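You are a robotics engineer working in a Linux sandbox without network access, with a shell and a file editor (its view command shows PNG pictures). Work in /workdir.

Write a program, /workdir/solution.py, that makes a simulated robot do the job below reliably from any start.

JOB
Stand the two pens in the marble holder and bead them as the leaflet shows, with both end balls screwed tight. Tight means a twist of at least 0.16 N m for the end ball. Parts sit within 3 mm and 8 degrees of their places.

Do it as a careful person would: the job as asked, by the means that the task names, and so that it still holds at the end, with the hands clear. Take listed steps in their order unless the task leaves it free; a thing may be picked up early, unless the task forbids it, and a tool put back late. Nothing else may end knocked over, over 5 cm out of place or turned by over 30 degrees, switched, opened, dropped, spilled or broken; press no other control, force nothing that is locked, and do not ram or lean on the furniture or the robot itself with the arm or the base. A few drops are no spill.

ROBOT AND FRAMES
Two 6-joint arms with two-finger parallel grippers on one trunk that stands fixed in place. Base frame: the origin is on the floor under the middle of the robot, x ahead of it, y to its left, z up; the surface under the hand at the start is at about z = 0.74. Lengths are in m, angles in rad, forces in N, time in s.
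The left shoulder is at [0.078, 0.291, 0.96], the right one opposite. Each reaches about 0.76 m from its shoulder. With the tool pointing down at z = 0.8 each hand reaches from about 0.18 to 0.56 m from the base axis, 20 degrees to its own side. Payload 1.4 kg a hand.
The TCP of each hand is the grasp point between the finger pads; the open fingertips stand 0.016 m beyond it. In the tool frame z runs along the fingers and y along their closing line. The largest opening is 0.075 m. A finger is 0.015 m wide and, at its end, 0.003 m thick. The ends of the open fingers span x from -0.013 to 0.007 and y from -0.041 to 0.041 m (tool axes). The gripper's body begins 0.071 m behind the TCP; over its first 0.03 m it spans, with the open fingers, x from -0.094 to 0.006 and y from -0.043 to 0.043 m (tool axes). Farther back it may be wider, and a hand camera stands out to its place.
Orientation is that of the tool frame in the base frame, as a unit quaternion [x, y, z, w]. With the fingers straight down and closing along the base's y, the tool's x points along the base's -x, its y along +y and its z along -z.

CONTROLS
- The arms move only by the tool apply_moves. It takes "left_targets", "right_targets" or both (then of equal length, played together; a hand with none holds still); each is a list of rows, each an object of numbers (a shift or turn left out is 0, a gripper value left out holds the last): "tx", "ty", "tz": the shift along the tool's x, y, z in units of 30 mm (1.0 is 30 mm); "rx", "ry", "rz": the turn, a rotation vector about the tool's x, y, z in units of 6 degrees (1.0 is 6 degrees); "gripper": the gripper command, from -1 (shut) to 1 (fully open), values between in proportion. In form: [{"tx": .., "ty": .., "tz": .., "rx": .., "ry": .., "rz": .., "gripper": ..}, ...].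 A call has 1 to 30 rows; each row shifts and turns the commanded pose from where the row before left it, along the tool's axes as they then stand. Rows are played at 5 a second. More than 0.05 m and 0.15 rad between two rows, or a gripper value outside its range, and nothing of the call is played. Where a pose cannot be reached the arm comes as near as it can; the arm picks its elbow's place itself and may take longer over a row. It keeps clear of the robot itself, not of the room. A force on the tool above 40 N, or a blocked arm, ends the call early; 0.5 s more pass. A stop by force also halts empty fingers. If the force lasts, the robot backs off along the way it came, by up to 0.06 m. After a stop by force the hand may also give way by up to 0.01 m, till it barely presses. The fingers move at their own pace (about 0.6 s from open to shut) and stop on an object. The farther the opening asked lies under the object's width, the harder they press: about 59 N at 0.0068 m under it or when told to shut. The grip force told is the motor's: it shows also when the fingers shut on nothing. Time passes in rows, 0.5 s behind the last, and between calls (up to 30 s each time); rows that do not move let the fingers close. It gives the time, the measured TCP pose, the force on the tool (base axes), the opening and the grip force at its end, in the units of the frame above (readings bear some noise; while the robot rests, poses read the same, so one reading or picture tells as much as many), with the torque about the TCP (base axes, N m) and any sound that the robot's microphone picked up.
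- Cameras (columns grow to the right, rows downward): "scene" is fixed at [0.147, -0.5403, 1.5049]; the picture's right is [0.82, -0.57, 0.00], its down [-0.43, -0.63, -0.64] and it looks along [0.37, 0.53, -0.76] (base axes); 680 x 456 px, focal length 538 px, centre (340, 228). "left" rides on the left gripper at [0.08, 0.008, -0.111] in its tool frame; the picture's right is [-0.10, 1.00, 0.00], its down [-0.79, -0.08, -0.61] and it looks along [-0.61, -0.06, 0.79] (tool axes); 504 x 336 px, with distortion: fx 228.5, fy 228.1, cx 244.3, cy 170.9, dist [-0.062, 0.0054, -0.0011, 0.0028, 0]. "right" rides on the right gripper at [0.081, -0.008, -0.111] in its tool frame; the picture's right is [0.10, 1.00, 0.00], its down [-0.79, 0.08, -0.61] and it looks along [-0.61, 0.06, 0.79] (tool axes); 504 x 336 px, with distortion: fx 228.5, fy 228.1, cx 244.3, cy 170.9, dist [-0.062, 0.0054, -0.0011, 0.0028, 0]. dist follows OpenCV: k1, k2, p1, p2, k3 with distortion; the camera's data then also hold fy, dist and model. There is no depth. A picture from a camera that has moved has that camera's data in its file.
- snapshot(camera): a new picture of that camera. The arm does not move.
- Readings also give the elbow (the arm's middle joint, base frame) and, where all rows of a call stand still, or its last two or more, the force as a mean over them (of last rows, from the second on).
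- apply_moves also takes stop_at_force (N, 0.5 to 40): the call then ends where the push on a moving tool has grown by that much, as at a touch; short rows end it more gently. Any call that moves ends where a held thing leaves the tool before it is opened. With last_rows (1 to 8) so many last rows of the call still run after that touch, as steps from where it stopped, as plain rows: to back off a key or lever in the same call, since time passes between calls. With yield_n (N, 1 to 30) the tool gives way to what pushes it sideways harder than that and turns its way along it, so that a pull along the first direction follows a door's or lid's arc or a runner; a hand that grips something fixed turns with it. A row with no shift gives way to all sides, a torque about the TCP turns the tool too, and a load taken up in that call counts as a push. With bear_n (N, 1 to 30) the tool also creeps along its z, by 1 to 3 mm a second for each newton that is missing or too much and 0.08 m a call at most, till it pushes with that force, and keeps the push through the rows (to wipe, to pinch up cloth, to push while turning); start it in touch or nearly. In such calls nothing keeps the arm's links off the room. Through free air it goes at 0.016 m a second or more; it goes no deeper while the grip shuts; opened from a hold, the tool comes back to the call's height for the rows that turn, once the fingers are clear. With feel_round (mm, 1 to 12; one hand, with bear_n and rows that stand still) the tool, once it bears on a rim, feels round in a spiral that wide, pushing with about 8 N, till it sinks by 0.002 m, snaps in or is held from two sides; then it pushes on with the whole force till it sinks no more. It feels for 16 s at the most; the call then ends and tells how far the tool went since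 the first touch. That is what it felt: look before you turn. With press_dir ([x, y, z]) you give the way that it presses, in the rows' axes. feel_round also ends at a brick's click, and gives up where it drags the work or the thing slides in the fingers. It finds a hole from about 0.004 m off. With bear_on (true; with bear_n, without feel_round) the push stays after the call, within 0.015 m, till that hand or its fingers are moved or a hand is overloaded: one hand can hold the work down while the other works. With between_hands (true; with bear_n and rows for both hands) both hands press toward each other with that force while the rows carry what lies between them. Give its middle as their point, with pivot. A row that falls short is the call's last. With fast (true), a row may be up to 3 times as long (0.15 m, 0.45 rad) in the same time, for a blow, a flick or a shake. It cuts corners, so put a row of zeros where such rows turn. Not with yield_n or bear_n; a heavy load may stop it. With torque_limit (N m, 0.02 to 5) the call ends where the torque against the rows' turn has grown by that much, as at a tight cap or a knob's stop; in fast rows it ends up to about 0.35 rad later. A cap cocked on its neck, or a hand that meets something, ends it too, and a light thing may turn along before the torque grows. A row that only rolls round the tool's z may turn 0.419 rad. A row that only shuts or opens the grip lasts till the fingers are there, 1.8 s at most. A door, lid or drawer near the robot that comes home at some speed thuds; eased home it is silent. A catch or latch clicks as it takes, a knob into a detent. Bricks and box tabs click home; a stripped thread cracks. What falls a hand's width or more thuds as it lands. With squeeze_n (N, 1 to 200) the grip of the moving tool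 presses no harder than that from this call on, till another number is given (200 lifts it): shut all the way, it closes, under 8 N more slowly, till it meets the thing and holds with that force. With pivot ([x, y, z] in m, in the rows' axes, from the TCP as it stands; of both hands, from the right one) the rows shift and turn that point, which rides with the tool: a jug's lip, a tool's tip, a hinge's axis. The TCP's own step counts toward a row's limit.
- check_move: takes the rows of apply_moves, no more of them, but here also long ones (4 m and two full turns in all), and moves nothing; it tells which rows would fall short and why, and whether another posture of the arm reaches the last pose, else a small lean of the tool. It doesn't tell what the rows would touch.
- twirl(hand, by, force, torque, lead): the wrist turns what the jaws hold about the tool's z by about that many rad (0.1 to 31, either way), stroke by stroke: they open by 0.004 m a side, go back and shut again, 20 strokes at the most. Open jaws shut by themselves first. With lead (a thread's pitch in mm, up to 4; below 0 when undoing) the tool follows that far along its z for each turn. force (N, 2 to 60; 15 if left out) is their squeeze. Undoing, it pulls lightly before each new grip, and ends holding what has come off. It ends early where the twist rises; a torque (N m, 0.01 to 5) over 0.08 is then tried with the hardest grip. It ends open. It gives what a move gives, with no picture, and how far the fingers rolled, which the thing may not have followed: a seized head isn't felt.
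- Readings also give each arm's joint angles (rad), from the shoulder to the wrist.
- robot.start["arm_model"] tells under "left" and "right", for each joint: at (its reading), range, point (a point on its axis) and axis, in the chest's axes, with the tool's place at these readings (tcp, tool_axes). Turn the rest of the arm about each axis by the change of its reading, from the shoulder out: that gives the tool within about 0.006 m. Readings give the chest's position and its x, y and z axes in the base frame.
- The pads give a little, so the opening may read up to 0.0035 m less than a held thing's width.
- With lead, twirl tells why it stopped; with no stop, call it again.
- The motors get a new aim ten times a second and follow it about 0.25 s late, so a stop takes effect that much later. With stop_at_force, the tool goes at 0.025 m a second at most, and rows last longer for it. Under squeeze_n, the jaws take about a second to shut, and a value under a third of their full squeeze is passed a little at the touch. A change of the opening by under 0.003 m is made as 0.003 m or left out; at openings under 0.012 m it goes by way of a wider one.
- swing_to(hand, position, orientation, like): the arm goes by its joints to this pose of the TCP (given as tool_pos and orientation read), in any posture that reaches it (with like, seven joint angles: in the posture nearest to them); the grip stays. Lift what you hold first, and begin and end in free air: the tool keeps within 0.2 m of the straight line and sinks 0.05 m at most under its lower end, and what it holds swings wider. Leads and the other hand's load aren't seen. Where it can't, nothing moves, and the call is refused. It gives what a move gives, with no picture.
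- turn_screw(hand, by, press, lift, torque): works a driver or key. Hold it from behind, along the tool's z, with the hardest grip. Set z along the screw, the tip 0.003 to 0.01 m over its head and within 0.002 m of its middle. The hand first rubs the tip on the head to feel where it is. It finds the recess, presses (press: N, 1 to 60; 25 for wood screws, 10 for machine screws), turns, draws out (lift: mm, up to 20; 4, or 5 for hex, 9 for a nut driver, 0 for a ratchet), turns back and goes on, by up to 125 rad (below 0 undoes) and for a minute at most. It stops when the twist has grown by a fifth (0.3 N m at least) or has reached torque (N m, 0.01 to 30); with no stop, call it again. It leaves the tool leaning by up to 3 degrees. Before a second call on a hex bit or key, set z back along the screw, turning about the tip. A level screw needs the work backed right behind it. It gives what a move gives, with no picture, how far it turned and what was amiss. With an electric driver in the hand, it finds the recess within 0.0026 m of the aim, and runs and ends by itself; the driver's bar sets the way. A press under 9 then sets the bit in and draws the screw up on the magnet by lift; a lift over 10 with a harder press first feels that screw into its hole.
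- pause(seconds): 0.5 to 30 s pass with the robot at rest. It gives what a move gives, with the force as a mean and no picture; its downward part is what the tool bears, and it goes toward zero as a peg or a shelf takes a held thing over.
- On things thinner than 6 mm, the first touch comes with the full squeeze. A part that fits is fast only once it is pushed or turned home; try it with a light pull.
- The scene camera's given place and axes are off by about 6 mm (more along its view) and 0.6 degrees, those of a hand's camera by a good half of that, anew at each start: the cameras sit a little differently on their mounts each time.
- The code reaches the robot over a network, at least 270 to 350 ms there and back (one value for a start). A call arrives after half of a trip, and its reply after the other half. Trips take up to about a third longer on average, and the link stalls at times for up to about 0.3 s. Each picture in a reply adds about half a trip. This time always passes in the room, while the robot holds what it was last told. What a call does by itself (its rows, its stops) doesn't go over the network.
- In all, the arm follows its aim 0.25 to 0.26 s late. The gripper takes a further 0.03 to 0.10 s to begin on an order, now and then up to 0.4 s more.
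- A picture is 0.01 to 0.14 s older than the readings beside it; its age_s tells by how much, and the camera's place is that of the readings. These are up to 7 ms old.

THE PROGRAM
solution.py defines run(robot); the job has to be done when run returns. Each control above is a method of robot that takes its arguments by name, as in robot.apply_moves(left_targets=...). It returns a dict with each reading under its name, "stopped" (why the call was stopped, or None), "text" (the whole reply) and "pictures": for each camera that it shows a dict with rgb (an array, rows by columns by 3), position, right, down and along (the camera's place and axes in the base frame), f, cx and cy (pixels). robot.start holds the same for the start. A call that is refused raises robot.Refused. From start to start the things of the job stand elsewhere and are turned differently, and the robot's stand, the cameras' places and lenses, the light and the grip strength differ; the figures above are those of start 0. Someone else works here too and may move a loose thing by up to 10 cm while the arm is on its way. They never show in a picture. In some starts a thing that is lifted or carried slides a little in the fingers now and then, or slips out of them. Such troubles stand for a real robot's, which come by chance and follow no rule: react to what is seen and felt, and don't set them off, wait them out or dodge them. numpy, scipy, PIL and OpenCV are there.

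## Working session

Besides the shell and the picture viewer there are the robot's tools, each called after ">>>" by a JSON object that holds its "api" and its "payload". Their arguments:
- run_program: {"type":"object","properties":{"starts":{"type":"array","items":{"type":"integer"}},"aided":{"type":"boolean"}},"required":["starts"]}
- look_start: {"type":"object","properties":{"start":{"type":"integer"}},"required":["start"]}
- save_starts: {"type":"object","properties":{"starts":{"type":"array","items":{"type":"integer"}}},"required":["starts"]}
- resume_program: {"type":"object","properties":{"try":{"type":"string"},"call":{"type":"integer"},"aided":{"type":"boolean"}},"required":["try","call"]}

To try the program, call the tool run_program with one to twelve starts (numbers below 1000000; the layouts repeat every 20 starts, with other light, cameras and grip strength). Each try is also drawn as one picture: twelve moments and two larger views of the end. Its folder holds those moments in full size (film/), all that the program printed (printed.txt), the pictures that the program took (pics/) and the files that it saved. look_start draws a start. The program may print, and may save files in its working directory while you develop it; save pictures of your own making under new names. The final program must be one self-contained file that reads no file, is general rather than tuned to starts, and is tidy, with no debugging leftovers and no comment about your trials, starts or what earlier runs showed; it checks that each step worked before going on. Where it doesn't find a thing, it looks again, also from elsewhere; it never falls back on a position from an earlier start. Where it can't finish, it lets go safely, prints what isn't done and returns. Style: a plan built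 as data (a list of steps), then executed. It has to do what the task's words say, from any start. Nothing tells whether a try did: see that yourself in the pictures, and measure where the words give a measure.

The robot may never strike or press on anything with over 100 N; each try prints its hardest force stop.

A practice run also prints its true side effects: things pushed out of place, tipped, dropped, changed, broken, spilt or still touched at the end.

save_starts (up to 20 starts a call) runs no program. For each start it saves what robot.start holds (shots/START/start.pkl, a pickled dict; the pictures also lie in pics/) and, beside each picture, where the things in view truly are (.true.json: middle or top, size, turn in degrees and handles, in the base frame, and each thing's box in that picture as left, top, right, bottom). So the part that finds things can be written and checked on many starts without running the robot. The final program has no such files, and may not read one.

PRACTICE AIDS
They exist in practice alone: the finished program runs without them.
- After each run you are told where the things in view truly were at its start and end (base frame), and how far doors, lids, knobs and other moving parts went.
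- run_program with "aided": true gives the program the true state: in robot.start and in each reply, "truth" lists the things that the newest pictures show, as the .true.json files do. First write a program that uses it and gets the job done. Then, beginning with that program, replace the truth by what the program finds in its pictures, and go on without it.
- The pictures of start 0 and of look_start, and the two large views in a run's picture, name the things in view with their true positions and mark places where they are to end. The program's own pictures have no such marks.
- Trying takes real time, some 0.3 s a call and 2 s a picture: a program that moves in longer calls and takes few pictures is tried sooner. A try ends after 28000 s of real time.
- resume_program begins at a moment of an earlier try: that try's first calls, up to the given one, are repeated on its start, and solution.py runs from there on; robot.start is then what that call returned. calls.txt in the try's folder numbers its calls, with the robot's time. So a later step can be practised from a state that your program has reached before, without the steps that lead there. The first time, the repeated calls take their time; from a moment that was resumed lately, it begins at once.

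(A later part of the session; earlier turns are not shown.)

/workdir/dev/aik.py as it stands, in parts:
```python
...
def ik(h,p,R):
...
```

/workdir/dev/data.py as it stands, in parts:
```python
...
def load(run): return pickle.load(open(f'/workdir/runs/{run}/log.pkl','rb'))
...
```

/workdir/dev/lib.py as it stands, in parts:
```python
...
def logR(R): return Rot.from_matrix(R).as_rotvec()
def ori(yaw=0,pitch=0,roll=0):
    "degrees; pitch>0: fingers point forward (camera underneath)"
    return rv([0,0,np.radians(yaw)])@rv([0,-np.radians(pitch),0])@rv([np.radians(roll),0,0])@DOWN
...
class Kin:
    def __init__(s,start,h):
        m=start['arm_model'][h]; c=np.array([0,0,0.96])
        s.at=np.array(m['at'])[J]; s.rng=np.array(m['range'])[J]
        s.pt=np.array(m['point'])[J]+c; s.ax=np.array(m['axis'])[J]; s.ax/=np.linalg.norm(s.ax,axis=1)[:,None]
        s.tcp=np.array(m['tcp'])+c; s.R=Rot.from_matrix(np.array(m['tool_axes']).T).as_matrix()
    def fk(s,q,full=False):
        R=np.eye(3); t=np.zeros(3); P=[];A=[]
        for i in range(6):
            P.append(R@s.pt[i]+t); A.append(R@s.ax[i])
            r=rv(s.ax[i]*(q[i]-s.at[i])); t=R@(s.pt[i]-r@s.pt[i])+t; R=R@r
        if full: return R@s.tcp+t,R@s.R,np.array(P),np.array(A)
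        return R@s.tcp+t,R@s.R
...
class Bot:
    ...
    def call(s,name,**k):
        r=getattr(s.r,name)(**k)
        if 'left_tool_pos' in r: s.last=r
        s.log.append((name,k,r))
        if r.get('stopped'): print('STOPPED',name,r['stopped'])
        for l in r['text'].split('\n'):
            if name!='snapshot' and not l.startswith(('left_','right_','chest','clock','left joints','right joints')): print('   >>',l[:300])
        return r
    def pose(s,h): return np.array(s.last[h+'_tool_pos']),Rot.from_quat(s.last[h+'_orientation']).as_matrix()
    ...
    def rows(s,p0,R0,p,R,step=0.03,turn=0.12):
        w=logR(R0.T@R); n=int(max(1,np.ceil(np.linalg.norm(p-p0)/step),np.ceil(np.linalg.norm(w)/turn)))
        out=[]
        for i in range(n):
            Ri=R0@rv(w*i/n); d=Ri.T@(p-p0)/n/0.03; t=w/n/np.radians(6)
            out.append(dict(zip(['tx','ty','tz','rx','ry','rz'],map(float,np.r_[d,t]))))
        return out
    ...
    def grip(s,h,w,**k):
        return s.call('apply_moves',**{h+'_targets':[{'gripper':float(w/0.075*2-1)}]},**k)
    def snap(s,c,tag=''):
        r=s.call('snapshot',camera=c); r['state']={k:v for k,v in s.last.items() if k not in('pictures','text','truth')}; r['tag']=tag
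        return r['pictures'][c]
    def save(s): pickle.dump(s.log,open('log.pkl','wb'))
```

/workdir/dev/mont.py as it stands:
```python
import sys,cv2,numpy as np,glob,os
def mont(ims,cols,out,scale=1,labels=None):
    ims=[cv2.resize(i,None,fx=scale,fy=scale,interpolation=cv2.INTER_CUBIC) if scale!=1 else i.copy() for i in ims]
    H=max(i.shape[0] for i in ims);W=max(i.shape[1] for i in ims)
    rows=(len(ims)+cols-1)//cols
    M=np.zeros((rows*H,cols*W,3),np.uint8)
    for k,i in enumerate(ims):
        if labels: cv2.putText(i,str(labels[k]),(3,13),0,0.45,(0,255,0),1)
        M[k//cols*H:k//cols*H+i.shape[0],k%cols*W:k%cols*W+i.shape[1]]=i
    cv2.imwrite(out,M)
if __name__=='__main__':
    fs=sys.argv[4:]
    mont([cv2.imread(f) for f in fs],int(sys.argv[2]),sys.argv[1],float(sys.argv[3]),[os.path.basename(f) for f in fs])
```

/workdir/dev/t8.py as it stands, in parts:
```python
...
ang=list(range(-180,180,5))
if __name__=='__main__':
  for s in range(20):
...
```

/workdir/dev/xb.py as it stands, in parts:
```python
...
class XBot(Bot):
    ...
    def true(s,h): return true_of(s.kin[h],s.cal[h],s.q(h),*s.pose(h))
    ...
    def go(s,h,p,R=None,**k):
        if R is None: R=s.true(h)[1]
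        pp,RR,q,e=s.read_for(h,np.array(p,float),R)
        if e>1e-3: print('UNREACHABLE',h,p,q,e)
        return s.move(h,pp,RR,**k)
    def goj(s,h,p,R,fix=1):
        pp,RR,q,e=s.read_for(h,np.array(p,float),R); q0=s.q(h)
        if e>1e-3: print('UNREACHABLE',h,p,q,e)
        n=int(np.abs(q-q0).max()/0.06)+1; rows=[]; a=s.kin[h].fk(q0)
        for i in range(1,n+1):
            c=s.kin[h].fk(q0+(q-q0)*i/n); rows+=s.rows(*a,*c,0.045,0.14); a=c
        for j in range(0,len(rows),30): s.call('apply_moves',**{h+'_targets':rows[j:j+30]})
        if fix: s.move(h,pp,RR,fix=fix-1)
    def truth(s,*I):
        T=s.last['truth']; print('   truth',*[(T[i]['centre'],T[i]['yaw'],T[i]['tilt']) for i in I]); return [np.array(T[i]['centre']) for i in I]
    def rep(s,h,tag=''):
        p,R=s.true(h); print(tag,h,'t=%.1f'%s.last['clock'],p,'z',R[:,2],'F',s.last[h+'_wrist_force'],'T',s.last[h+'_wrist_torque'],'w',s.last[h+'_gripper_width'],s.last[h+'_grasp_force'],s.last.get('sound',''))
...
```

View /workdir/tmp/m.png

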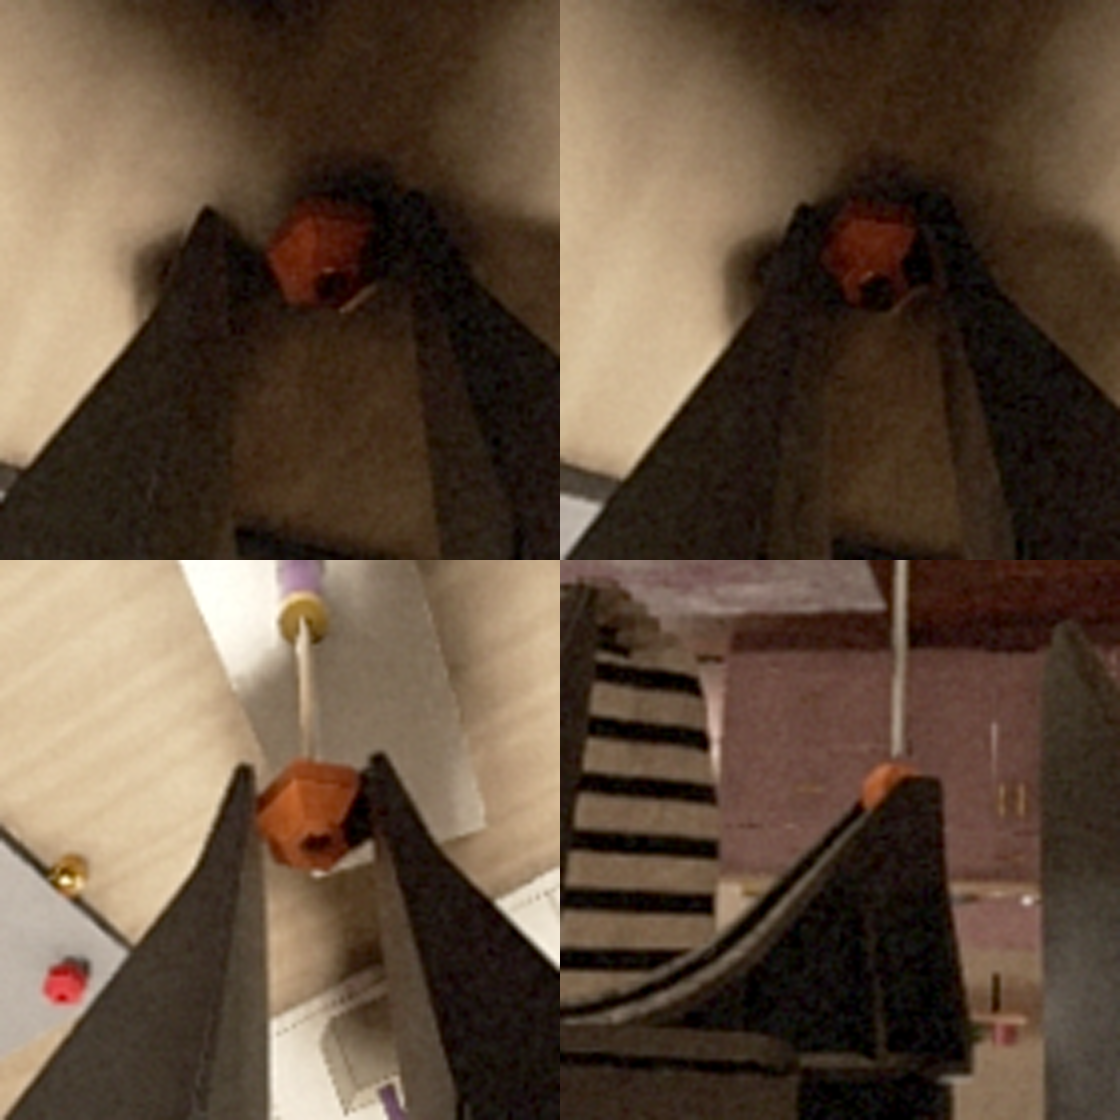

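```bash
cd /workdir; cat > solution.py <<'E'
import sys; sys.path.insert(0,'/workdir/dev')
from xb import *
Z=np.array([0,0,1.])
def run(robot):
    b=XBot(robot,15)
    b.call('pause',seconds=0.5)
    def st():
        T=b.last['truth']; return np.array(T[11]['centre'])*1e3,np.array(T[7]['centre'])*1e3,T[7]['tilt'],T[11]['tilt']
    try:
        h='left'; p0,R=b.true(h); print(p0,st())
        for off in (0,0.001,-0.001,0.0015,-0.0015,0.002,-0.002,0.003,-0.003):
            b.go(h,p0+R[:,0]*off,R,fix=0); b.go(h,p0+R[:,0]*off,R,fix=0)
            p,_=b.true(h); b.snap('right'); s0=st()
            r=b.call('apply_moves',left_targets=[{'tz':0.07}]*6); s1=st(); p1,_=b.true(h)
            print(off,'at',(R.T@(p-p0)*1e3).round(1),'->',(R.T@(p1-p0)*1e3).round(1),'F',r['left_wrist_force'],s0,s1)
            b.snap('right')
            b.go(h,p0+R[:,0]*off+Z*0.002,R,fix=0)
    finally: b.save()
E
```

```text
(no output)
```

>>> {"api": "resume_program", "payload": {"try": "023_start15", "call": 78, "aided": true}}

```text
start 15: the program ran to its end; ended at 192 s after 55 calls; force stops 0; side effects: pn bead13 is still touched; picture: runs/024_start15/film.png
truly, at the start (base frame, m): marble pen holder middle [0.409, 0.103, 0.768], turned 165.0 degrees; beadable pen middle [0.243, 0.059, 0.758], turned -179.0 degrees; round bead middle [0.329, -0.202, 0.748], turned -45.0 degrees; disc bead middle [0.365, 0.272, 0.759], turned -99.0 degrees; melon bead middle [0.203, -0.068, 0.748], turned -79.0 degrees; disc bead middle [0.291, -0.079, 0.759], turned -88.0 degrees; round bead middle [0.202, 0.044, 0.748], turned 85.0 degrees; beadable pen middle [0.297, 0.059, 0.758], turned 1.0 degrees; round bead middle [0.22, 0.3, 0.748], turned 94.0 degrees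; hexagon bead middle [0.393, -0.219, 0.748], turned -14.0 degrees; barrel bead middle [0.404, 0.259, 0.758], turned 148.0 degrees; hexagon bead middle [0.338, 0.024, 0.748], turned 165.0 degrees; end ball middle [0.243, 0.169, 0.749], turned -10.0 degrees; end ball middle [0.435, -0.042, 0.749], turned 151.0 degrees; spare bead middle [0.297, 0.226, 0.763], turned -99.0 degrees; pen rest middle [0.27, 0.088, 0.747], turned -90.0 degrees
truly, at the end (base frame, m): marble pen holder middle [0.409, 0.103, 0.768], turned 165.0 degrees; beadable pen middle [0.243, 0.059, 0.758], turned -180.0 degrees; round bead middle [0.329, -0.202, 0.748], turned -45.0 degrees; disc bead middle [0.365, 0.272, 0.759], turned -99.0 degrees; melon bead middle [0.203, -0.068, 0.748], turned -79.0 degrees; disc bead middle [0.291, -0.079, 0.759], turned -88.0 degrees; round bead middle [0.202, 0.044, 0.748], turned 85.0 degrees; beadable pen middle [0.373, 0.113, 0.827], turned -82.0 degrees; round bead middle [0.22, 0.3, 0.748], turned 94.0 degrees; hexagon bead middle [0.393, -0.219, 0.748], turned -14.0 degrees; barrel bead middle [0.404, 0.259, 0.758], turned 148.0 degrees; hexagon bead middle [0.377, 0.11, 0.917], turned -164.0 degrees; end ball middle [0.243, 0.169, 0.749], turned -10.0 degrees; end ball middle [0.435, -0.042, 0.749], turned 151.0 degrees; bead board middle [0.382, -0.104, 0.751], turned -88.0 degrees; spare bead middle [0.471, -0.074, 0.763], turned -88.0 degrees
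[0.3708 0.114  0.9324] (array([374., 112., 920.]), array([374., 112., 827.]), 0, 2)
0 at [0. 0. 0.] -> [-0.1  0.1 11.3] F [1.1, -0.9, 0.6] (array([374., 112., 920.]), array([374., 112., 827.]), 0, 2) (array([374., 112., 909.]), array([374., 112., 827.]), 0, 2)
0.001 at [2.6 0.2 0.2] -> [ 5.8 -0.3  5.5] F [3.5, -2.2, 15.7] (array([372., 114., 919.]), array([374., 112., 827.]), 0, 2) (array([368., 115., 916.]), array([373., 113., 827.]), 2, 2)
-0.001 at [-0.8 -0.3 -0.4] -> [-1.1 -0.1 10.8] F [1.1, 0.4, 0.8] (array([375., 112., 920.]), array([374., 113., 827.]), 1, 2) (array([375., 112., 909.]), array([374., 112., 827.]), 0, 2)
0.0015 at [ 2.5  0.3 -0. ] -> [ 5.9 -0.7  5.6] F [4.1, -3.0, 12.1] (array([372., 113., 920.]), array([374., 112., 827.]), 0, 2) (array([368., 116., 916.]), array([373., 113., 827.]), 1, 1)
-0.0015 at [-2.   0.1 -1.2] -> [-1.3  0.1 11.1] F [-0.2, -1.1, 1.3] (array([376., 111., 922.]), array([374., 112., 827.]), 0, 1) (array([375., 112., 909.]), array([374., 112., 827.]), 0, 1)
0.002 at [ 1.7 -0.2 -0.8] -> [ 5.4 -1.   5.5] F [2.8, -1.4, 12.6] (array([373., 113., 920.]), array([374., 112., 827.]), 0, 1) (array([369., 115., 916.]), array([373., 113., 827.]), 1, 1)
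-0.002 at [-2.4  0.4  1.1] -> [1.1 0.7 5.8] F [4.5, -3.3, 12.8] (array([376., 111., 919.]), array([374., 113., 827.]), 1, 1) (array([373., 113., 916.]), array([372., 113., 827.]), 2, 1)
0.003 at [ 2.5 -0.6  0.3] -> [ 2.3 -0.8 11. ] F [-0.3, -0.3, 0.1] (array([372., 113., 919.]), array([374., 113., 827.]), 1, 1) (array([372., 113., 909.]), array([374., 113., 827.]), 1, 1)
-0.003 at [-2.3  0.7  0.9] -> [-0.8  0.3  6.7] F [3.9, -2.2, 15.2] (array([376., 112., 919.]), array([374., 113., 827.]), 1, 2) (array([375., 113., 915.]), array([372., 113., 827.]), 2, 4)
```

```bash
cd /workdir; python3 - <<'E'
import json,glob,numpy as np,cv2
tiles=[]
for s in range(20):
    T={}
    for f in glob.glob(f'shots/{s}/pics/*.true.json'):
        for t in json.load(open(f))['things']: T[(t['name'],tuple(t['centre']))]=t
    im=np.full((330,380,3),255,np.uint8); px=lambda x,y:(int(190-y*430),int(330-(x-0.02)*430))
    for (n,c),t in T.items():
        if n in('marble pen holder','pen rest','bead board') or 'leaf' in n or 'instr' in n:
            a=np.radians(t['yaw']); u=np.array([np.cos(a),np.sin(a)]); v=np.array([-u[1],u[0]])
            P=[px(*(np.array(c[:2])+i*u*t['size'][0]/2+j*v*t['size'][1]/2)) for i,j in((1,1),(1,-1),(-1,-1),(-1,1))]
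            cv2.polylines(im,[np.array(P)],True,{'marble pen holder':(255,0,0),'pen rest':(0,120,200)}.get(n,(120,120,120)),2 if 'hold' in n else 1)
        elif n=='beadable pen':
            cv2.line(im,px(c[0],c[1]-.08),px(c[0],c[1]+.08),(200,0,200),1)
        elif 'bead' in n or 'ball' in n: cv2.circle(im,px(*c[:2]),4,(0,0,0) if 'spare' in n else (0,200,200) if 'ball' in n else (0,0,255),-1)
    for y in(.3,-.3): cv2.circle(im,px(.06,y),int(.58*430),(200,255,200),1);cv2.circle(im,px(.06,y),int(.42*430),(200,255,200),1)
    H=[t for (n,c),t in T.items() if 'holder' in n][0]; c=H['centre']
    print(s,c[:2],H['yaw'],'rL %.2f rR %.2f'%(np.hypot(c[0]-.06,c[1]-.3),np.hypot(c[0]-.06,c[1]+.3)),[(n,c,t['size'],t['yaw']) for (n,c),t in T.items() if 'leaf' in n or 'instr' in n])
    cv2.putText(im,str(s),(5,20),0,.7,(0,0,0),2); cv2.rectangle(im,(0,0),(379,329),(0,0,0)); tiles.append(im)
cv2.imwrite('tmp/m.png',np.vstack([np.hstack(tiles[i:i+5]) for i in range(0,20,5)]))
E
```

```text
0 [0.501, -0.004] 142.0 rL 0.54 rR 0.53 []
1 [0.445, 0.016] 82.0 rL 0.48 rR 0.50 []
2 [0.446, -0.009] -56.0 rL 0.49 rR 0.48 []
3 [0.544, -0.061] -172.0 rL 0.60 rR 0.54 []
4 [0.512, -0.012] 0.0 rL 0.55 rR 0.54 []
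5 [0.501, -0.267] -37.0 rL 0.72 rR 0.44 []
6 [0.576, -0.003] -84.0 rL 0.60 rR 0.60 []
7 [0.54, -0.057] 178.0 rL 0.60 rR 0.54 []
8 [0.577, 0.052] 150.0 rL 0.57 rR 0.63 []
9 [0.381, 0.04] -77.0 rL 0.41 rR 0.47 []
10 [0.432, -0.02] 4.0 rL 0.49 rR 0.47 []
11 [0.525, -0.013] -73.0 rL 0.56 rR 0.55 []
12 [0.436, -0.062] -48.0 rL 0.52 rR 0.44 []
13 [0.452, 0.067] 178.0 rL 0.46 rR 0.54 []
14 [0.491, 0.083] -46.0 rL 0.48 rR 0.58 []
15 [0.409, 0.103] 165.0 rL 0.40 rR 0.53 []
16 [0.572, 0.026] -92.0 rL 0.58 rR 0.61 []
17 [0.491, -0.057] -77.0 rL 0.56 rR 0.49 []
18 [0.509, -0.056] -80.0 rL 0.57 rR 0.51 []
19 [0.609, -0.064] -137.0 rL 0.66 rR 0.60 []
```

View /workdir/tmp/m.png

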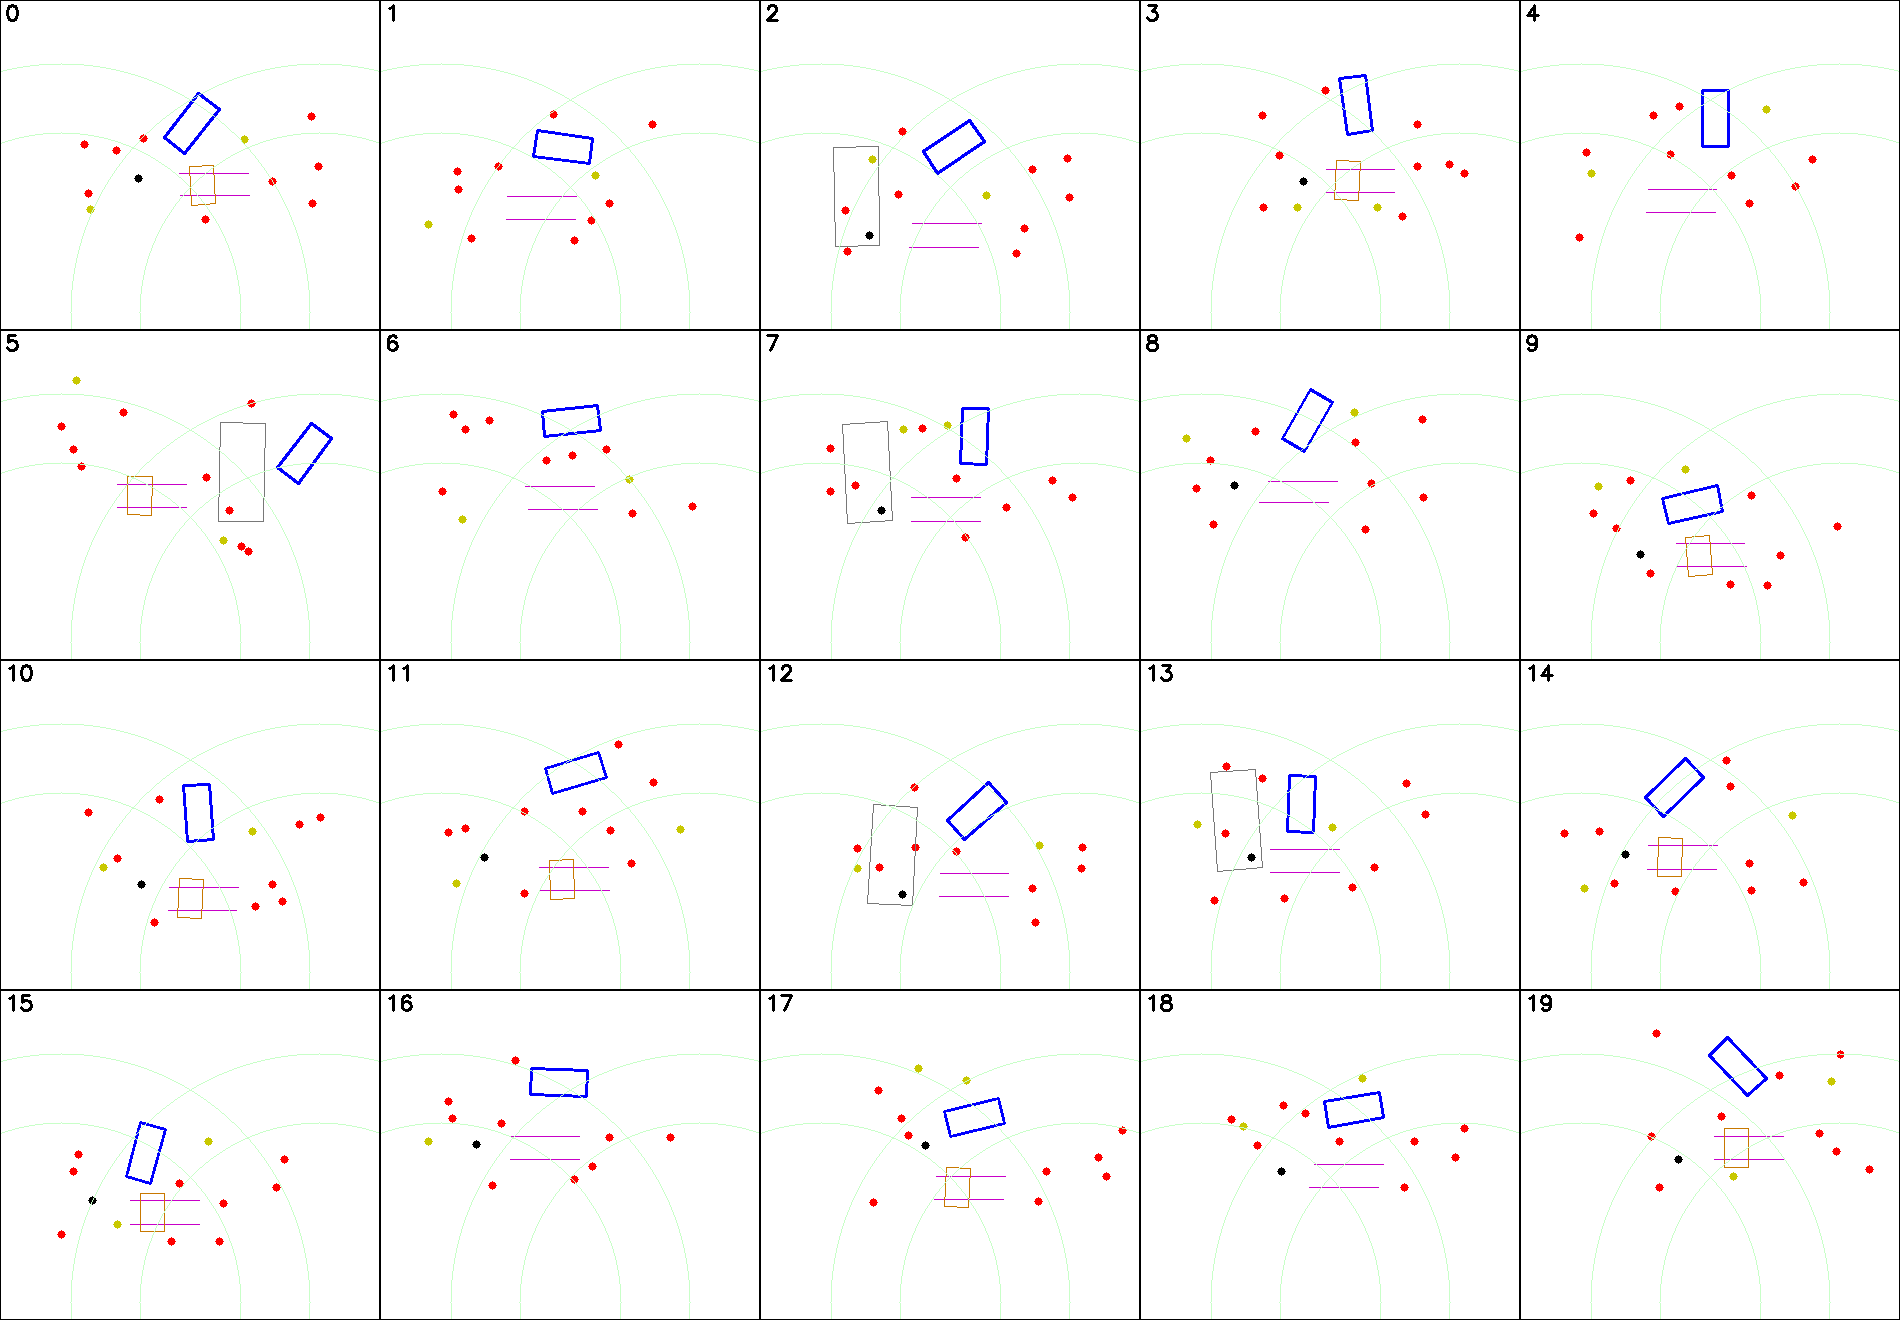

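```bash
cd /workdir; cat > solution.py <<'E'
import sys,time; sys.path.insert(0,'/workdir/dev')
from xb import *
Z=np.array([0,0,1.])
def run(robot):
    b=XBot(robot,14); t0=time.time()
    try:
        b.goj('right',[0.3,-0.33,0.97],ori(0,20),fix=0)
        h='left'; H=np.array([0.491,0.083,0.778]); R=ori(-46,20)
        b.goj(h,H+Z*0.12,R); b.snap(h); b.go(h,H+Z*0.05,R); b.go(h,H,R,step=0.015); b.snap(h); b.truth(0)
        b.grip(h,0); b.rep(h,'shut'); b.truth(0)
        b.go(h,H+Z*0.04,R,fix=0,step=0.01); b.rep(h,'lift'); b.truth(0)
        G=np.array([0.435,0.04,0.778]); R=ori(-86,20)
        b.go(h,G+Z*0.04,R,fix=0,step=0.015,turn=0.08); b.rep(h,'carry'); b.truth(0)
        for i in range(5):
            b.call('apply_moves',left_targets=b.rows(*b.pose(h),b.pose(h)[0]-Z*0.01,b.pose(h)[1],0.005)); b.rep(h,'down'); b.truth(0)
        b.grip(h,0.075); b.truth(0); b.go(h,G+Z*0.15,R,fix=0)
        print('real',time.time()-t0)
    finally: b.save()
E
```

```text
(no output)
```

>>> {"api": "run_program", "payload": {"starts": [14], "aided": true}}

```text
start 14: the program ran to its end; ended at 31 s after 18 calls; force stops 0; side effects: none; picture: runs/025_start14/film.png
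truly, at the start (base frame, m): marble pen holder middle [0.491, 0.083, 0.768], turned -46.0 degrees; beadable pen middle [0.301, 0.065, 0.758], turned 179.0 degrees; round bead middle [0.251, -0.097, 0.748], turned -168.0 degrees; disc bead middle [0.389, 0.257, 0.759], turned -86.0 degrees; melon bead middle [0.554, -0.039, 0.748], turned 171.0 degrees; disc bead middle [0.315, -0.092, 0.759], turned -90.0 degrees; round bead middle [0.383, 0.338, 0.748], turned -129.0 degrees; beadable pen middle [0.355, 0.063, 0.758], turned -1.0 degrees; round bead middle [0.268, 0.221, 0.748], turned 48.0 degrees; hexagon bead middle [0.27, -0.218, 0.748], turned 27.0 degrees; barrel bead middle [0.25, 0.081, 0.748], turned 9.0 degrees; hexagon bead middle [0.494, -0.047, 0.748], turned 161.0 degrees; end ball middle [0.256, 0.292, 0.749], turned -40.0 degrees; end ball middle [0.426, -0.192, 0.749], turned 27.0 degrees; pen rest middle [0.329, 0.093, 0.747], turned -92.0 degrees; spare bead middle [0.334, 0.197, 0.763], turned -86.0 degrees
truly, at the end (base frame, m): marble pen holder middle [0.438, 0.044, 0.768], turned -86.0 degrees; beadable pen middle [0.301, 0.065, 0.758], turned 178.0 degrees; round bead middle [0.251, -0.097, 0.748], turned -168.0 degrees; disc bead middle [0.389, 0.257, 0.759], turned -86.0 degrees; melon bead middle [0.554, -0.039, 0.748], turned 171.0 degrees; disc bead middle [0.315, -0.092, 0.759], turned -90.0 degrees; round bead middle [0.383, 0.338, 0.748], turned -129.0 degrees; beadable pen middle [0.355, 0.063, 0.758], turned -2.0 degrees; hexagon bead middle [0.27, -0.218, 0.748], turned 27.0 degrees; hexagon bead middle [0.494, -0.047, 0.748], turned 161.0 degrees; end ball middle [0.426, -0.192, 0.749], turned 27.0 degrees; pen rest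 middle [0.329, 0.093, 0.747], turned -92.0 degrees; spare bead middle [0.495, -0.092, 0.763], turned -90.0 degrees; letter tile middle [0.282, -0.44, 0.769], turned -90.0 degrees; letter tile middle [0.328, -0.44, 0.769], turned -90.0 degrees; letter tile middle [0.374, -0.44, 0.769], turned -90.0 degrees
   truth ([0.491, 0.083, 0.768], -46.0, 0)
shut left t=15.7 [0.4905 0.0821 0.777 ] z [ 0.2365 -0.2447 -0.9403] F [4.3, -2.2, 0.6] T [0.06, 0.1, -0.06] w 0.06 58.7 
   truth ([0.491, 0.083, 0.768], -46.0, 0)
lift left t=17.6 [0.4833 0.0876 0.8091] z [ 0.2037 -0.2284 -0.952 ] F [3.5, -1.9, -13.4] T [-0.11, -0.09, -0.02] w 0.06 59.2 
   truth ([0.481, 0.088, 0.797], -46.0, 2)
carry left t=20.2 [0.4367 0.043  0.8179] z [ 0.0337 -0.3365 -0.9411] F [5.8, -3.1, -12.2] T [-0.06, -0.02, 0.04] w 0.06 59.4 
   truth ([0.437, 0.046, 0.806], -86.0, 0)
down left t=21.6 [0.4372 0.0425 0.8095] z [ 0.0347 -0.3379 -0.9405] F [-3.5, 1.3, -10.4] T [-0.04, 0.04, 0.02] w 0.06 58.7 
   truth ([0.438, 0.045, 0.799], -86.0, 1)
down left t=23.1 [0.4367 0.0416 0.7993] z [ 0.0356 -0.3386 -0.9402] F [2.3, -1.4, -9.3] T [-0.06, 0.01, -0.04] w 0.06 58.6 
   truth ([0.437, 0.044, 0.789], -86.0, 1)
down left t=24.5 [0.4368 0.0414 0.7883] z [ 0.0353 -0.3383 -0.9404] F [0.5, 0.3, -7.3] T [-0.1, 0.02, -0.1] w 0.06 59.7 
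   truth ([0.437, 0.044, 0.778], -86.0, 1)
down left t=25.9 [0.4374 0.0417 0.7792] z [ 0.0348 -0.3382 -0.9404] F [0.1, -0.2, -9.7] T [-0.08, 0.01, 0.01] w 0.06 58.8 
   truth ([0.438, 0.044, 0.769], -86.0, 1)
down left t=27.4 [0.4367 0.0416 0.7767] z [ 0.0307 -0.3396 -0.9401] F [2.9, 0.1, 6.1] T [0.16, 0.55, -0.18] w 0.06 59.5 
   truth ([0.438, 0.044, 0.768], -86.0, 0)
   truth ([0.438, 0.044, 0.768], -86.0, 0)
real 21.2785427570343
```

```bash
cd /workdir; for d in runs/004_start0 runs/004_start7 runs/004_start14 runs/019_start15 runs/020_start15; do echo $d; stat -c '%y %n' $d/solution.py $d/log.pkl $d/film.png; ls -lt --time-style=full-iso $d/pics | sed -n '2p;$p' | cut -c30-; done; nproc; python3 - <<'E'
import pickle,glob
for f in sorted(glob.glob('/workdir/runs/*/log.pkl')):
    L=pickle.load(open(f,'rb')); print(f[14:26],[max(r.get(h+'_grasp_force',0) for n,k,r in L) for h in('left','right')],end='; ')
E
```

```text
runs/004_start0
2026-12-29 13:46:35.864968151 +0000 runs/004_start0/solution.py
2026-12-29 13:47:46.238475591 +0000 runs/004_start0/log.pkl
1970-01-01 00:00:00.000000000 +0000 runs/004_start0/film.png
76 1970-01-01 00:00:00.000000000 +0000 000_left.json
72 1970-01-01 00:00:00.000000000 +0000 083_left.png
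runs/004_start7
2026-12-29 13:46:36.122413996 +0000 runs/004_start7/solution.py
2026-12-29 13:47:53.178475845 +0000 runs/004_start7/log.pkl
1970-01-01 00:00:00.000000000 +0000 runs/004_start7/film.png
70 1970-01-01 00:00:00.000000000 +0000 000_left.json
12 1970-01-01 00:00:00.000000000 +0000 083_left.png
runs/004_start14
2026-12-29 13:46:35.942587947 +0000 runs/004_start14/solution.py
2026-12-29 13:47:48.462475673 +0000 runs/004_start14/log.pkl
1970-01-01 00:00:00.000000000 +0000 runs/004_start14/film.png
76 1970-01-01 00:00:00.000000000 +0000 000_left.json
20 1970-01-01 00:00:00.000000000 +0000 083_left.png
runs/019_start15
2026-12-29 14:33:01.572841120 +0000 runs/019_start15/solution.py
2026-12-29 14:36:46.796859086 +0000 runs/019_start15/log.pkl
1970-01-01 00:00:00.000000000 +0000 runs/019_start15/film.png
77 1970-01-01 00:00:00.000000000 +0000 201_left.json
85 1970-01-01 00:00:00.000000000 +0000 275_left.png
runs/020_start15
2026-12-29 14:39:06.632952091 +0000 runs/020_start15/solution.py
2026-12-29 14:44:44.027843041 +0000 runs/020_start15/log.pkl
1970-01-01 00:00:00.000000000 +0000 runs/020_start15/film.png
76 1970-01-01 00:00:00.000000000 +0000 277_left.json
10 1970-01-01 00:00:00.000000000 +0000 333_left.png
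2
003_start0/l [0.2, 45.2]; 004_start0/l [0.2, 0.2]; 004_start14/ [0.2, 0.2]; 004_start7/l [0.2, 0.3]; 005_start0/l [0.2, 0.2]; 006_start0/l [45.4, 0.2]; 007_start15/ [0.2, 0.2]; 008_start15/ [38.9, 0.2]; 009_start15/ [50.3, 0.1]; 010_start15/ [50.6, 0.2]; 011_start15/ [50.4, 0.2]; 012_start15/ [39.1, 0.2]; 013_start15/ [50.5, 0.2]; 014_start15/ [50.3, 0.1]; 015_start15/ [50.3, 0.2]; 016_start15/ [50.0, 0.2]; 017_start15/ [49.9, 0.2]; 018_start15/ [18.9, 50.2]; 019_start15/ [19.8, 51.2]; 020_start15/ [19.8, 50.8]; 021_start15/ [50.6, 50.7]; 022_start15/ [50.4, 50.6]; 023_start15/ [28.9, 0.1]; 024_start15/ [28.9, 0.2]; 025_start14/ [59.7, 0.1]; 
```

```bash
cd /workdir; cat > dev/probe.py <<'E'
import sys,time,re; sys.path.insert(0,'/workdir/dev')
from xb import *
import aik
Z=np.array([0,0,1.])
def run(robot):
    b=Bot(robot); seed=int(abs(robot.start['left_tool_pos'][0])*1e5+abs(robot.start['right_tool_pos'][1])*1e4); rng=np.random.default_rng(seed); out=[]
    def goj(h,p,R):
        q,m=aik.ik(h,p,R); q0=b.q(h); n=int(np.abs(q-q0).max()/0.07)+1; rows=[]; a=b.kin[h].fk(q0)
        for i in range(1,n+1):
            c=b.kin[h].fk(q0+(q-q0)*i/n); rows+=b.rows(*a,*c,0.045,0.14); a=c
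        for j in range(0,len(rows),30): b.call('apply_moves',**{h+'_targets':rows[j:j+30]})
    def row(p0,R0,p,R): return dict(zip(['tx','ty','tz','rx','ry','rz'],map(float,np.r_[R0.T@(p-p0)/0.03,logR(R0.T@R)/np.radians(6)])))
    def probe(h,g,A,B,R):
        S=[(A+(B-A)*i/29,R) for i in range(30)]; a=b.pose(h); rows=[]
        for c in S: rows.append(row(*a,*c)); a=c
        try: t=robot.check_move(**{h+'_targets':rows})['text']
        except robot.Refused as e: t='REF '+str(e)
        out.append(dict(h=h,qg=b.q(g),A=A,B=B,R=R,t=t,w=[b.last[k+'_gripper_width'] for k in(h,g)]))
    park=lambda h:goj(h,np.array([0.27,0.40*(1 if h=='left' else -1),1.05]),ori(10 if h=='left' else -10,30))
    park('left'); park('right')
    for h,g in(('left','right'),('right','left')):
        sg=1 if h=='left' else -1; n=0
        while n<60:
            R=ori(rng.uniform(-130,130)-40*sg,rng.uniform(-20,70)); B=np.array([rng.uniform(.05,.2),rng.uniform(-.1,.42)*sg,rng.uniform(.74,.95)])
            A=B+np.array([rng.uniform(.05,.2),0,rng.uniform(0,.2)])
            if min(aik.ik(h,A+(B-A)*t,R)[1] for t in(0,.25,.5,.75))>0.05: probe(h,g,A,B,R); n+=1
        for k in range(4):
            while True:
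                P=np.array([rng.uniform(.28,.34),rng.uniform(-.05,.1)*sg,rng.uniform(1.02,1.08)]); Rg=ori(sg*rng.uniform(0,100),rng.uniform(20,80))
                if aik.ik(g,P,Rg)[1]>0.1: break
            goj(g,P,Rg); b.grip(g,0.02); b.grip(h,0.025); n=0
            while n<50:
                R=ori(-sg*rng.uniform(-40,120),rng.uniform(0,80)); B=P+rng.normal(0,.05,3)+[0,-sg*.02,.03]
                A=B-R[:,2]*rng.uniform(0,.1)+np.array([rng.uniform(-.05,.05),sg*rng.uniform(.1,.2),rng.uniform(-.05,.1)])
                if min(aik.ik(h,A+(B-A)*t,R)[1] for t in(0,.25,.5,.75,1))>0.05: probe(h,g,A,B,R); n+=1
        park(g)
    pickle.dump(out,open('probe.pkl','wb'))
E
echo "import sys; sys.path.insert(0,'/workdir/dev')
from probe import run" > solution.py
```

```text
(no output)
```

>>> {"api": "run_program", "payload": {"starts": [6,16], "aided": true}}

```text
start 6: the program ran to its end; ended at 236 s after 548 calls; force stops 0; side effects: none; picture: runs/026_start6/film.png
truly, at the start (base frame, m): marble pen holder middle [0.576, -0.003, 0.768], turned -84.0 degrees; beadable pen middle [0.37, 0.016, 0.758], turned -170.0 degrees; round bead middle [0.483, 0.054, 0.748], turned 75.0 degrees; disc bead middle [0.555, 0.242, 0.759], turned -98.0 degrees; melon bead middle [0.496, -0.006, 0.748], turned 43.0 degrees; disc bead middle [0.361, -0.146, 0.759], turned -80.0 degrees; round bead middle [0.59, 0.272, 0.748], turned -161.0 degrees; beadable pen middle [0.423, 0.024, 0.758], turned 10.0 degrees; round bead middle [0.578, 0.188, 0.758], turned -24.0 degrees; hexagon bead middle [0.376, -0.286, 0.748], turned 65.0 degrees; barrel bead middle [0.412, 0.296, 0.748], turned -167.0 degrees; hexagon bead middle [0.509, -0.084, 0.748],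 turned -18.0 degrees; end ball middle [0.347, 0.249, 0.749], turned 57.0 degrees; end ball middle [0.439, -0.139, 0.759], turned -160.0 degrees; letter tile middle [0.382, -0.49, 0.769], turned -90.0 degrees; letter tile middle [0.428, -0.49, 0.769], turned -90.0 degrees
truly, at the end (base frame, m): marble pen holder middle [0.576, -0.003, 0.768], turned -84.0 degrees; beadable pen middle [0.37, 0.016, 0.758], turned -170.0 degrees; round bead middle [0.483, 0.054, 0.748], turned 75.0 degrees; disc bead middle [0.555, 0.242, 0.759], turned -98.0 degrees; melon bead middle [0.496, -0.006, 0.748], turned 43.0 degrees; disc bead middle [0.361, -0.146, 0.759], turned -80.0 degrees; round bead middle [0.59, 0.272, 0.748], turned -161.0 degrees; beadable pen middle [0.423, 0.024, 0.758], turned 10.0 degrees; round bead middle [0.578, 0.188, 0.758], turned -24.0 degrees; hexagon bead middle [0.376, -0.286, 0.748], turned 65.0 degrees; barrel bead middle [0.412, 0.296, 0.748], turned -167.0 degrees; hexagon bead middle [0.509, -0.084, 0.748], turned -18.0 degrees; end ball middle [0.347, 0.249, 0.749], turned 57.0 degrees; end ball middle [0.439, -0.139, 0.759], turned -160.0 degrees; letter tile middle [0.382, -0.49, 0.769], turned -90.0 degrees; letter tile middle [0.428, -0.49, 0.769], turned -90.0 degrees

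start 16: the program ran to its end; ended at 263 s after 548 calls; force stops 0; side effects: none; picture: runs/026_start16/film.png
truly, at the start (base frame, m): marble pen holder middle [0.572, 0.026, 0.768], turned -92.0 degrees; beadable pen middle [0.393, 0.059, 0.758], turned -179.0 degrees; round bead middle [0.346, -0.01, 0.748], turned -81.0 degrees; disc bead middle [0.489, 0.273, 0.759], turned -91.0 degrees; melon bead middle [0.624, 0.127, 0.748], turned -147.0 degrees; disc bead middle [0.445, -0.091, 0.759], turned -94.0 degrees; round bead middle [0.527, 0.282, 0.758], turned 160.0 degrees; beadable pen middle [0.447, 0.059, 0.758], turned 1.0 degrees; round bead middle [0.332, 0.18, 0.748], turned -27.0 degrees; hexagon bead middle [0.378, -0.052, 0.748], turned -80.0 degrees; barrel bead middle [0.478, 0.159, 0.748], turned 45.0 degrees; hexagon bead middle [0.445, -0.233, 0.748], turned -169.0 degrees; end ball middle [0.436, 0.329, 0.749], turned 74.0 degrees; letter tile middle [0.382, -0.44, 0.769], turned -90.0 degrees; letter tile middle [0.428, -0.44, 0.769], turned -90.0 degrees; spare bead middle [0.428, 0.218, 0.763], turned -91.0 degrees
truly, at the end (base frame, m): marble pen holder middle [0.572, 0.026, 0.768], turned -92.0 degrees; beadable pen middle [0.393, 0.059, 0.758], turned -179.0 degrees; round bead middle [0.346, -0.01, 0.748], turned -81.0 degrees; disc bead middle [0.489, 0.273, 0.759], turned -91.0 degrees; melon bead middle [0.624, 0.127, 0.748], turned -147.0 degrees; disc bead middle [0.445, -0.091, 0.759], turned -94.0 degrees; round bead middle [0.527, 0.282, 0.758], turned 160.0 degrees; beadable pen middle [0.447, 0.059, 0.758], turned 1.0 degrees; round bead middle [0.332, 0.18, 0.748], turned -27.0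 degrees; hexagon bead middle [0.378, -0.052, 0.748], turned -80.0 degrees; barrel bead middle [0.478, 0.159, 0.748], turned 45.0 degrees; hexagon bead middle [0.445, -0.233, 0.748], turned -169.0 degrees; end ball middle [0.436, 0.329, 0.749], turned 74.0 degrees; letter tile middle [0.382, -0.44, 0.769], turned -90.0 degrees; letter tile middle [0.428, -0.44, 0.769], turned -90.0 degrees; letter tile middle [0.474, -0.44, 0.769], turned -90.0 degrees
```

```bash
cd /workdir; cat > dev/selfc.py <<'E'
from lib import *
import re,collections,aik
D=sum([pickle.load(open(f'/workdir/runs/026_start{s}/probe.pkl','rb')) for s in(6,16)],[])
C=collections.Counter()
for d in D:
    m=re.search(r'row (\d+): ([^;]*);',d['t']); d['row']=int(m[1]) if m else None; d['why']=m[2] if m else 'ok'
    C[re.sub(r'\d','',d['why']),d['row']==1]+=1
if __name__=='__main__':
    print(C); print([d['t'][:420] for d in D if 'body' in d['why']][:2])
    st=pickle.load(open('/workdir/shots/6/start.pkl','rb')); print(st['arm_model']['left'])
E
cd dev; python3 selfc.py
```

```text
Counter({('ok', False): 411, ('the arm would meet the other arm', False): 409, ("the arm would meet the robot's body", False): 166, ("the arm would meet the robot's body", True): 31, ('the arm would meet the other arm', True): 20, ('joint  at its end ( is at the shoulder)', False): 3})
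["left hand would fall short: row 27, 28, 29, 30 (row 27: the arm would meet the robot's body; short by 0.009 m and 0.0 rad; no clear posture reaches the last pose from here; it does with the tool turned by [-0.105, 0.506, -0.017] rad about the base axes)", "left hand would fall short: row 12, 13, 14, 15, 16, 17, 18, 19, 20, 21, 22, 23, 24, 25, 26, 27, 28, 29, 30 (row 12: the arm would meet the robot's body; short by 0.006 m and 0.0 rad; no clear posture reaches the last pose from here)"]
{'at': [0.25028, 0.18884, 0.0, 1.62193, 1.33151, 1.56713, 0.24749], 'range': [[-2.58309, 3.01942], [-1.53589, 2.05949], [0.0, 0.0], [0.03491, 3.05433], [-1.53589, 1.53589], [0.03491, 3.10669], [-2.05949, 2.05949]], 'point': [[0.06, 0.3, -0.0409], [0.0794, 0.295, 0.0], [0.0794, 0.295, 0.0], [0.1274, 0.2827, 0.2593], [0.3718, 0.2203, 0.2594], [0.41, 0.2105, 0.1853], [0.3717, 0.2202, 0.1501]], 'axis': [[0.0, 0.0, -1.0], [0.2477, 0.9688, 0.0], [0.0, 0.0, 0.0], [0.2477, 0.9688, 0.0], [0.2477, 0.9688, 0.0], [0.9688, -0.2477, -0.0007], [0.0016, 0.0033, 1.0]], 'slides': [False, False, False, False, False, False, False], 'tcp': [0.3274, 0.2199, 0.0191], 'tool_axes': [[-1.0, 0.0029, 0.0016], [0.0029, 1.0, -0.0033], [-0.0016, -0.0033, -1.0]]}
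```

```bash
cd /workdir/dev; cat > selfc2.py <<'E'
from selfc import *
from scipy.optimize import least_squares
st=pickle.load(open('/workdir/shots/6/start.pkl','rb')); K={h:Kin(st,h) for h in('left','right')}
def frames(h,q):
    p,R,P,A=K[h].fk(q,True); return p,R,P
other={'left':'right','right':'left'}
S=[]
for d in D:
    h=d['h']
    if d['row']==1 or 'joint' in d['why']: continue
    ts=[((d['row']-1.5)/29,1)] if d['row'] else []
    tm=(d['row']-2)/29 if d['row'] else 1
    ts+=[(tm*f,0) for f in((.3,.7) if d['row'] else (.4,.7,1))]
    for t,bd in ts:
        q,m=aik.ik(h,d['A']+(d['B']-d['A'])*t,d['R'])
        if m<0: continue
        S.append((frames(h,q),frames(other[h],d['qg']),bd*(1 if 'other' in d['why'] else 2)))
kind=np.array([s[2] for s in S])
F=[[np.array([s[i][j] for s in S]) for j in range(3)] for i in range(2)]
# hand spheres x,y,z,r (mirrored in y)
H0=np.array([[-.002,.01,0.004,.012],[-.015,.015,-.025,.025],[-.04,.015,-.055,.035],[-.075,.015,-.08,.035],[-.02,.015,-.09,.035],[-.044,0,-.12,.04],[-.044,0,-.166,.045],[.083,0,-.122,.025],[.035,0,-.11,.02]])
def spheres(f,v):
    p,R,P=f; H=v[:36].reshape(9,4); H=np.vstack([H,H[:5]*[1,-1,1,1]])
    c=p[:,None]+np.einsum('nij,kj->nki',R,H[:,:3])
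    arm=np.stack([P[:,4],P[:,3],P[:,3]*.75+P[:,2]*.25,P[:,3]*.5+P[:,2]*.5,P[:,3]*.25+P[:,2]*.75,P[:,2]],1)
    return np.concatenate([c,arm],1),np.r_[H[:,3],v[36:42]]
def dist(v):
    a,r=spheres(F[0],v); b,_=spheres(F[1],v)
    d=np.linalg.norm(a[:,:,None]-b[:,None],axis=-1)-r[:,None]-r
    X,Y,Zt=v[42:45]; e=np.stack([a[...,0]-X,abs(a[...,1])-Y,a[...,2]-Zt],-1)
    db=np.linalg.norm(np.maximum(e,0),axis=-1)+np.minimum(e.max(-1),0)-r
    return d.reshape(len(a),-1),db
v0=np.r_[H0.ravel(),[.045]*6,.12,.4,.86]
def res(v):
    d,db=dist(v); d=d.min(1); db=db.min(1)
    return np.r_[np.where(kind==1,d,np.minimum(d,0)),np.where(kind==2,db,np.minimum(db,0)),(v-v0)*.15]*1e3
s=least_squares(res,v0,loss='soft_l1',f_scale=3,max_nfev=40); v=s.x
print(v[:36].reshape(9,4),v[36:]); d,db=dist(v)
print('arm',np.percentile(d.min(1)[kind==1],[0,2,10,50,90,98,100])*1e3,'body',np.percentile(db.min(1)[kind==2],[0,2,10,50,90,98,100])*1e3)
print(np.bincount(np.r_[d.argmin(1)[kind==1]//20,d.argmin(1)[kind==1]%20]),np.bincount(db.argmin(1)[kind==2]))
a,r=spheres(F[0],v)
for i in np.where((kind==2)&(abs(db.min(1))>.012))[0][:25]: print(db[i].argmin(),a[i,db[i].argmin()],db[i].min().round(3),F[0][0][i])
E
time python3 selfc2.py
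```

```text
[[-0.0681  0.0328 -0.0537  0.008 ]
 [ 0.0619  0.0726  0.042  -0.0474]
 [-0.1167  0.2902  0.1504 -0.2996]
 [-0.2848  0.2189 -0.0132 -0.2354]
 [ 0.0373  0.1061 -0.1031 -0.1419]
 [-0.0353 -0.0029 -0.1293 -0.0036]
 [-0.0364  0.0011 -0.1476  0.0379]
 [ 0.0845  0.0138 -0.1366 -0.0157]
 [ 0.0307 -0.0063 -0.1089 -0.0069]] [0.0472 0.0625 0.0481 0.0385 0.045  0.045  0.6163 0.3476 0.8392]
arm [-29.7618 -12.2769  -7.1726   0.5062  12.6416  26.3018  59.998 ] body [-93.2115 -69.7888 -37.3786  17.6065  78.0778 105.5747 166.7453]
[106   1   0   0   0   0 120   4   0 159   1   0   0   0 386  39   1   1] [  5  47   0   0   0   0   0   0   0   7 107]
10 [0.2208 0.3218 0.8238] 0.032 [0.1957 0.4153 0.8625]
10 [0.2276 0.2682 0.84  ] 0.048 [0.2544 0.3475 0.9022]
10 [0.1209 0.294  0.8553] 0.064 [0.1817 0.3445 0.9233]
10 [0.1059 0.3143 0.7844] 0.014 [0.1737 0.3819 0.8258]
10 [ 0.1505 -0.0583  0.8965] 0.105 [0.1491 0.0143 0.9714]
10 [0.1443 0.2527 0.8641] 0.072 [0.1899 0.313  0.9359]
10 [0.1429 0.0013 0.7725] -0.019 [ 0.2188 -0.0061  0.8436]
10 [0.0965 0.009  0.8699] 0.078 [0.1006 0.0839 0.9424]
10 [0.219  0.1731 0.8361] 0.044 [0.1781 0.2481 0.8959]
10 [ 0.0259 -0.0772  0.8134] 0.022 [ 0.0853 -0.035   0.888 ]
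10 [0.2976 0.2781 0.7026] -0.022 [0.2307 0.3137 0.7743]
10 [0.2326 0.2997 0.8368] 0.045 [0.2111 0.3853 0.8922]
10 [0.1212 0.126  0.8421] 0.05 [0.1947 0.1703 0.9014]
10 [0.1405 0.222  0.8977] 0.106 [0.1398 0.3129 0.9488]
10 [0.1701 0.2397 0.8764] 0.085 [0.1414 0.3344 0.9095]
10 [0.1943 0.1208 0.7515] -0.04 [0.2286 0.0413 0.8098]
1 [0.2888 0.1125 0.8288] 0.037 [0.194  0.1286 0.8691]
10 [0.2744 0.2135 0.7583] -0.033 [0.2225 0.2723 0.8271]
9 [0.2391 0.3724 0.8479] 0.018 [0.1829 0.4147 0.7875]
10 [0.1063 0.2368 0.8338] 0.042 [0.1796 0.2241 0.907 ]
10 [0.1511 0.2524 0.7219] -0.048 [0.2326 0.2532 0.787 ]
10 [0.1167 0.244  0.8069] 0.015 [0.202  0.2852 0.8505]
10 [0.0863 0.2961 0.8382] 0.046 [0.1724 0.2483 0.8726]
10 [0.1635 0.2273 0.8347] 0.043 [0.1975 0.1367 0.8735]
10 [0.1422 0.0111 0.7515] -0.04 [ 0.2118 -0.0106  0.8261]
real	1m15.013s
user	1m9.985s
sys	0m7.910s
```

```bash
cd /workdir; python3 dev/mont.py tmp/m.png 3 0.8 shots/{2,4,9,10,13,17}/pics/000_scene.png
```

```text
(no output)
```

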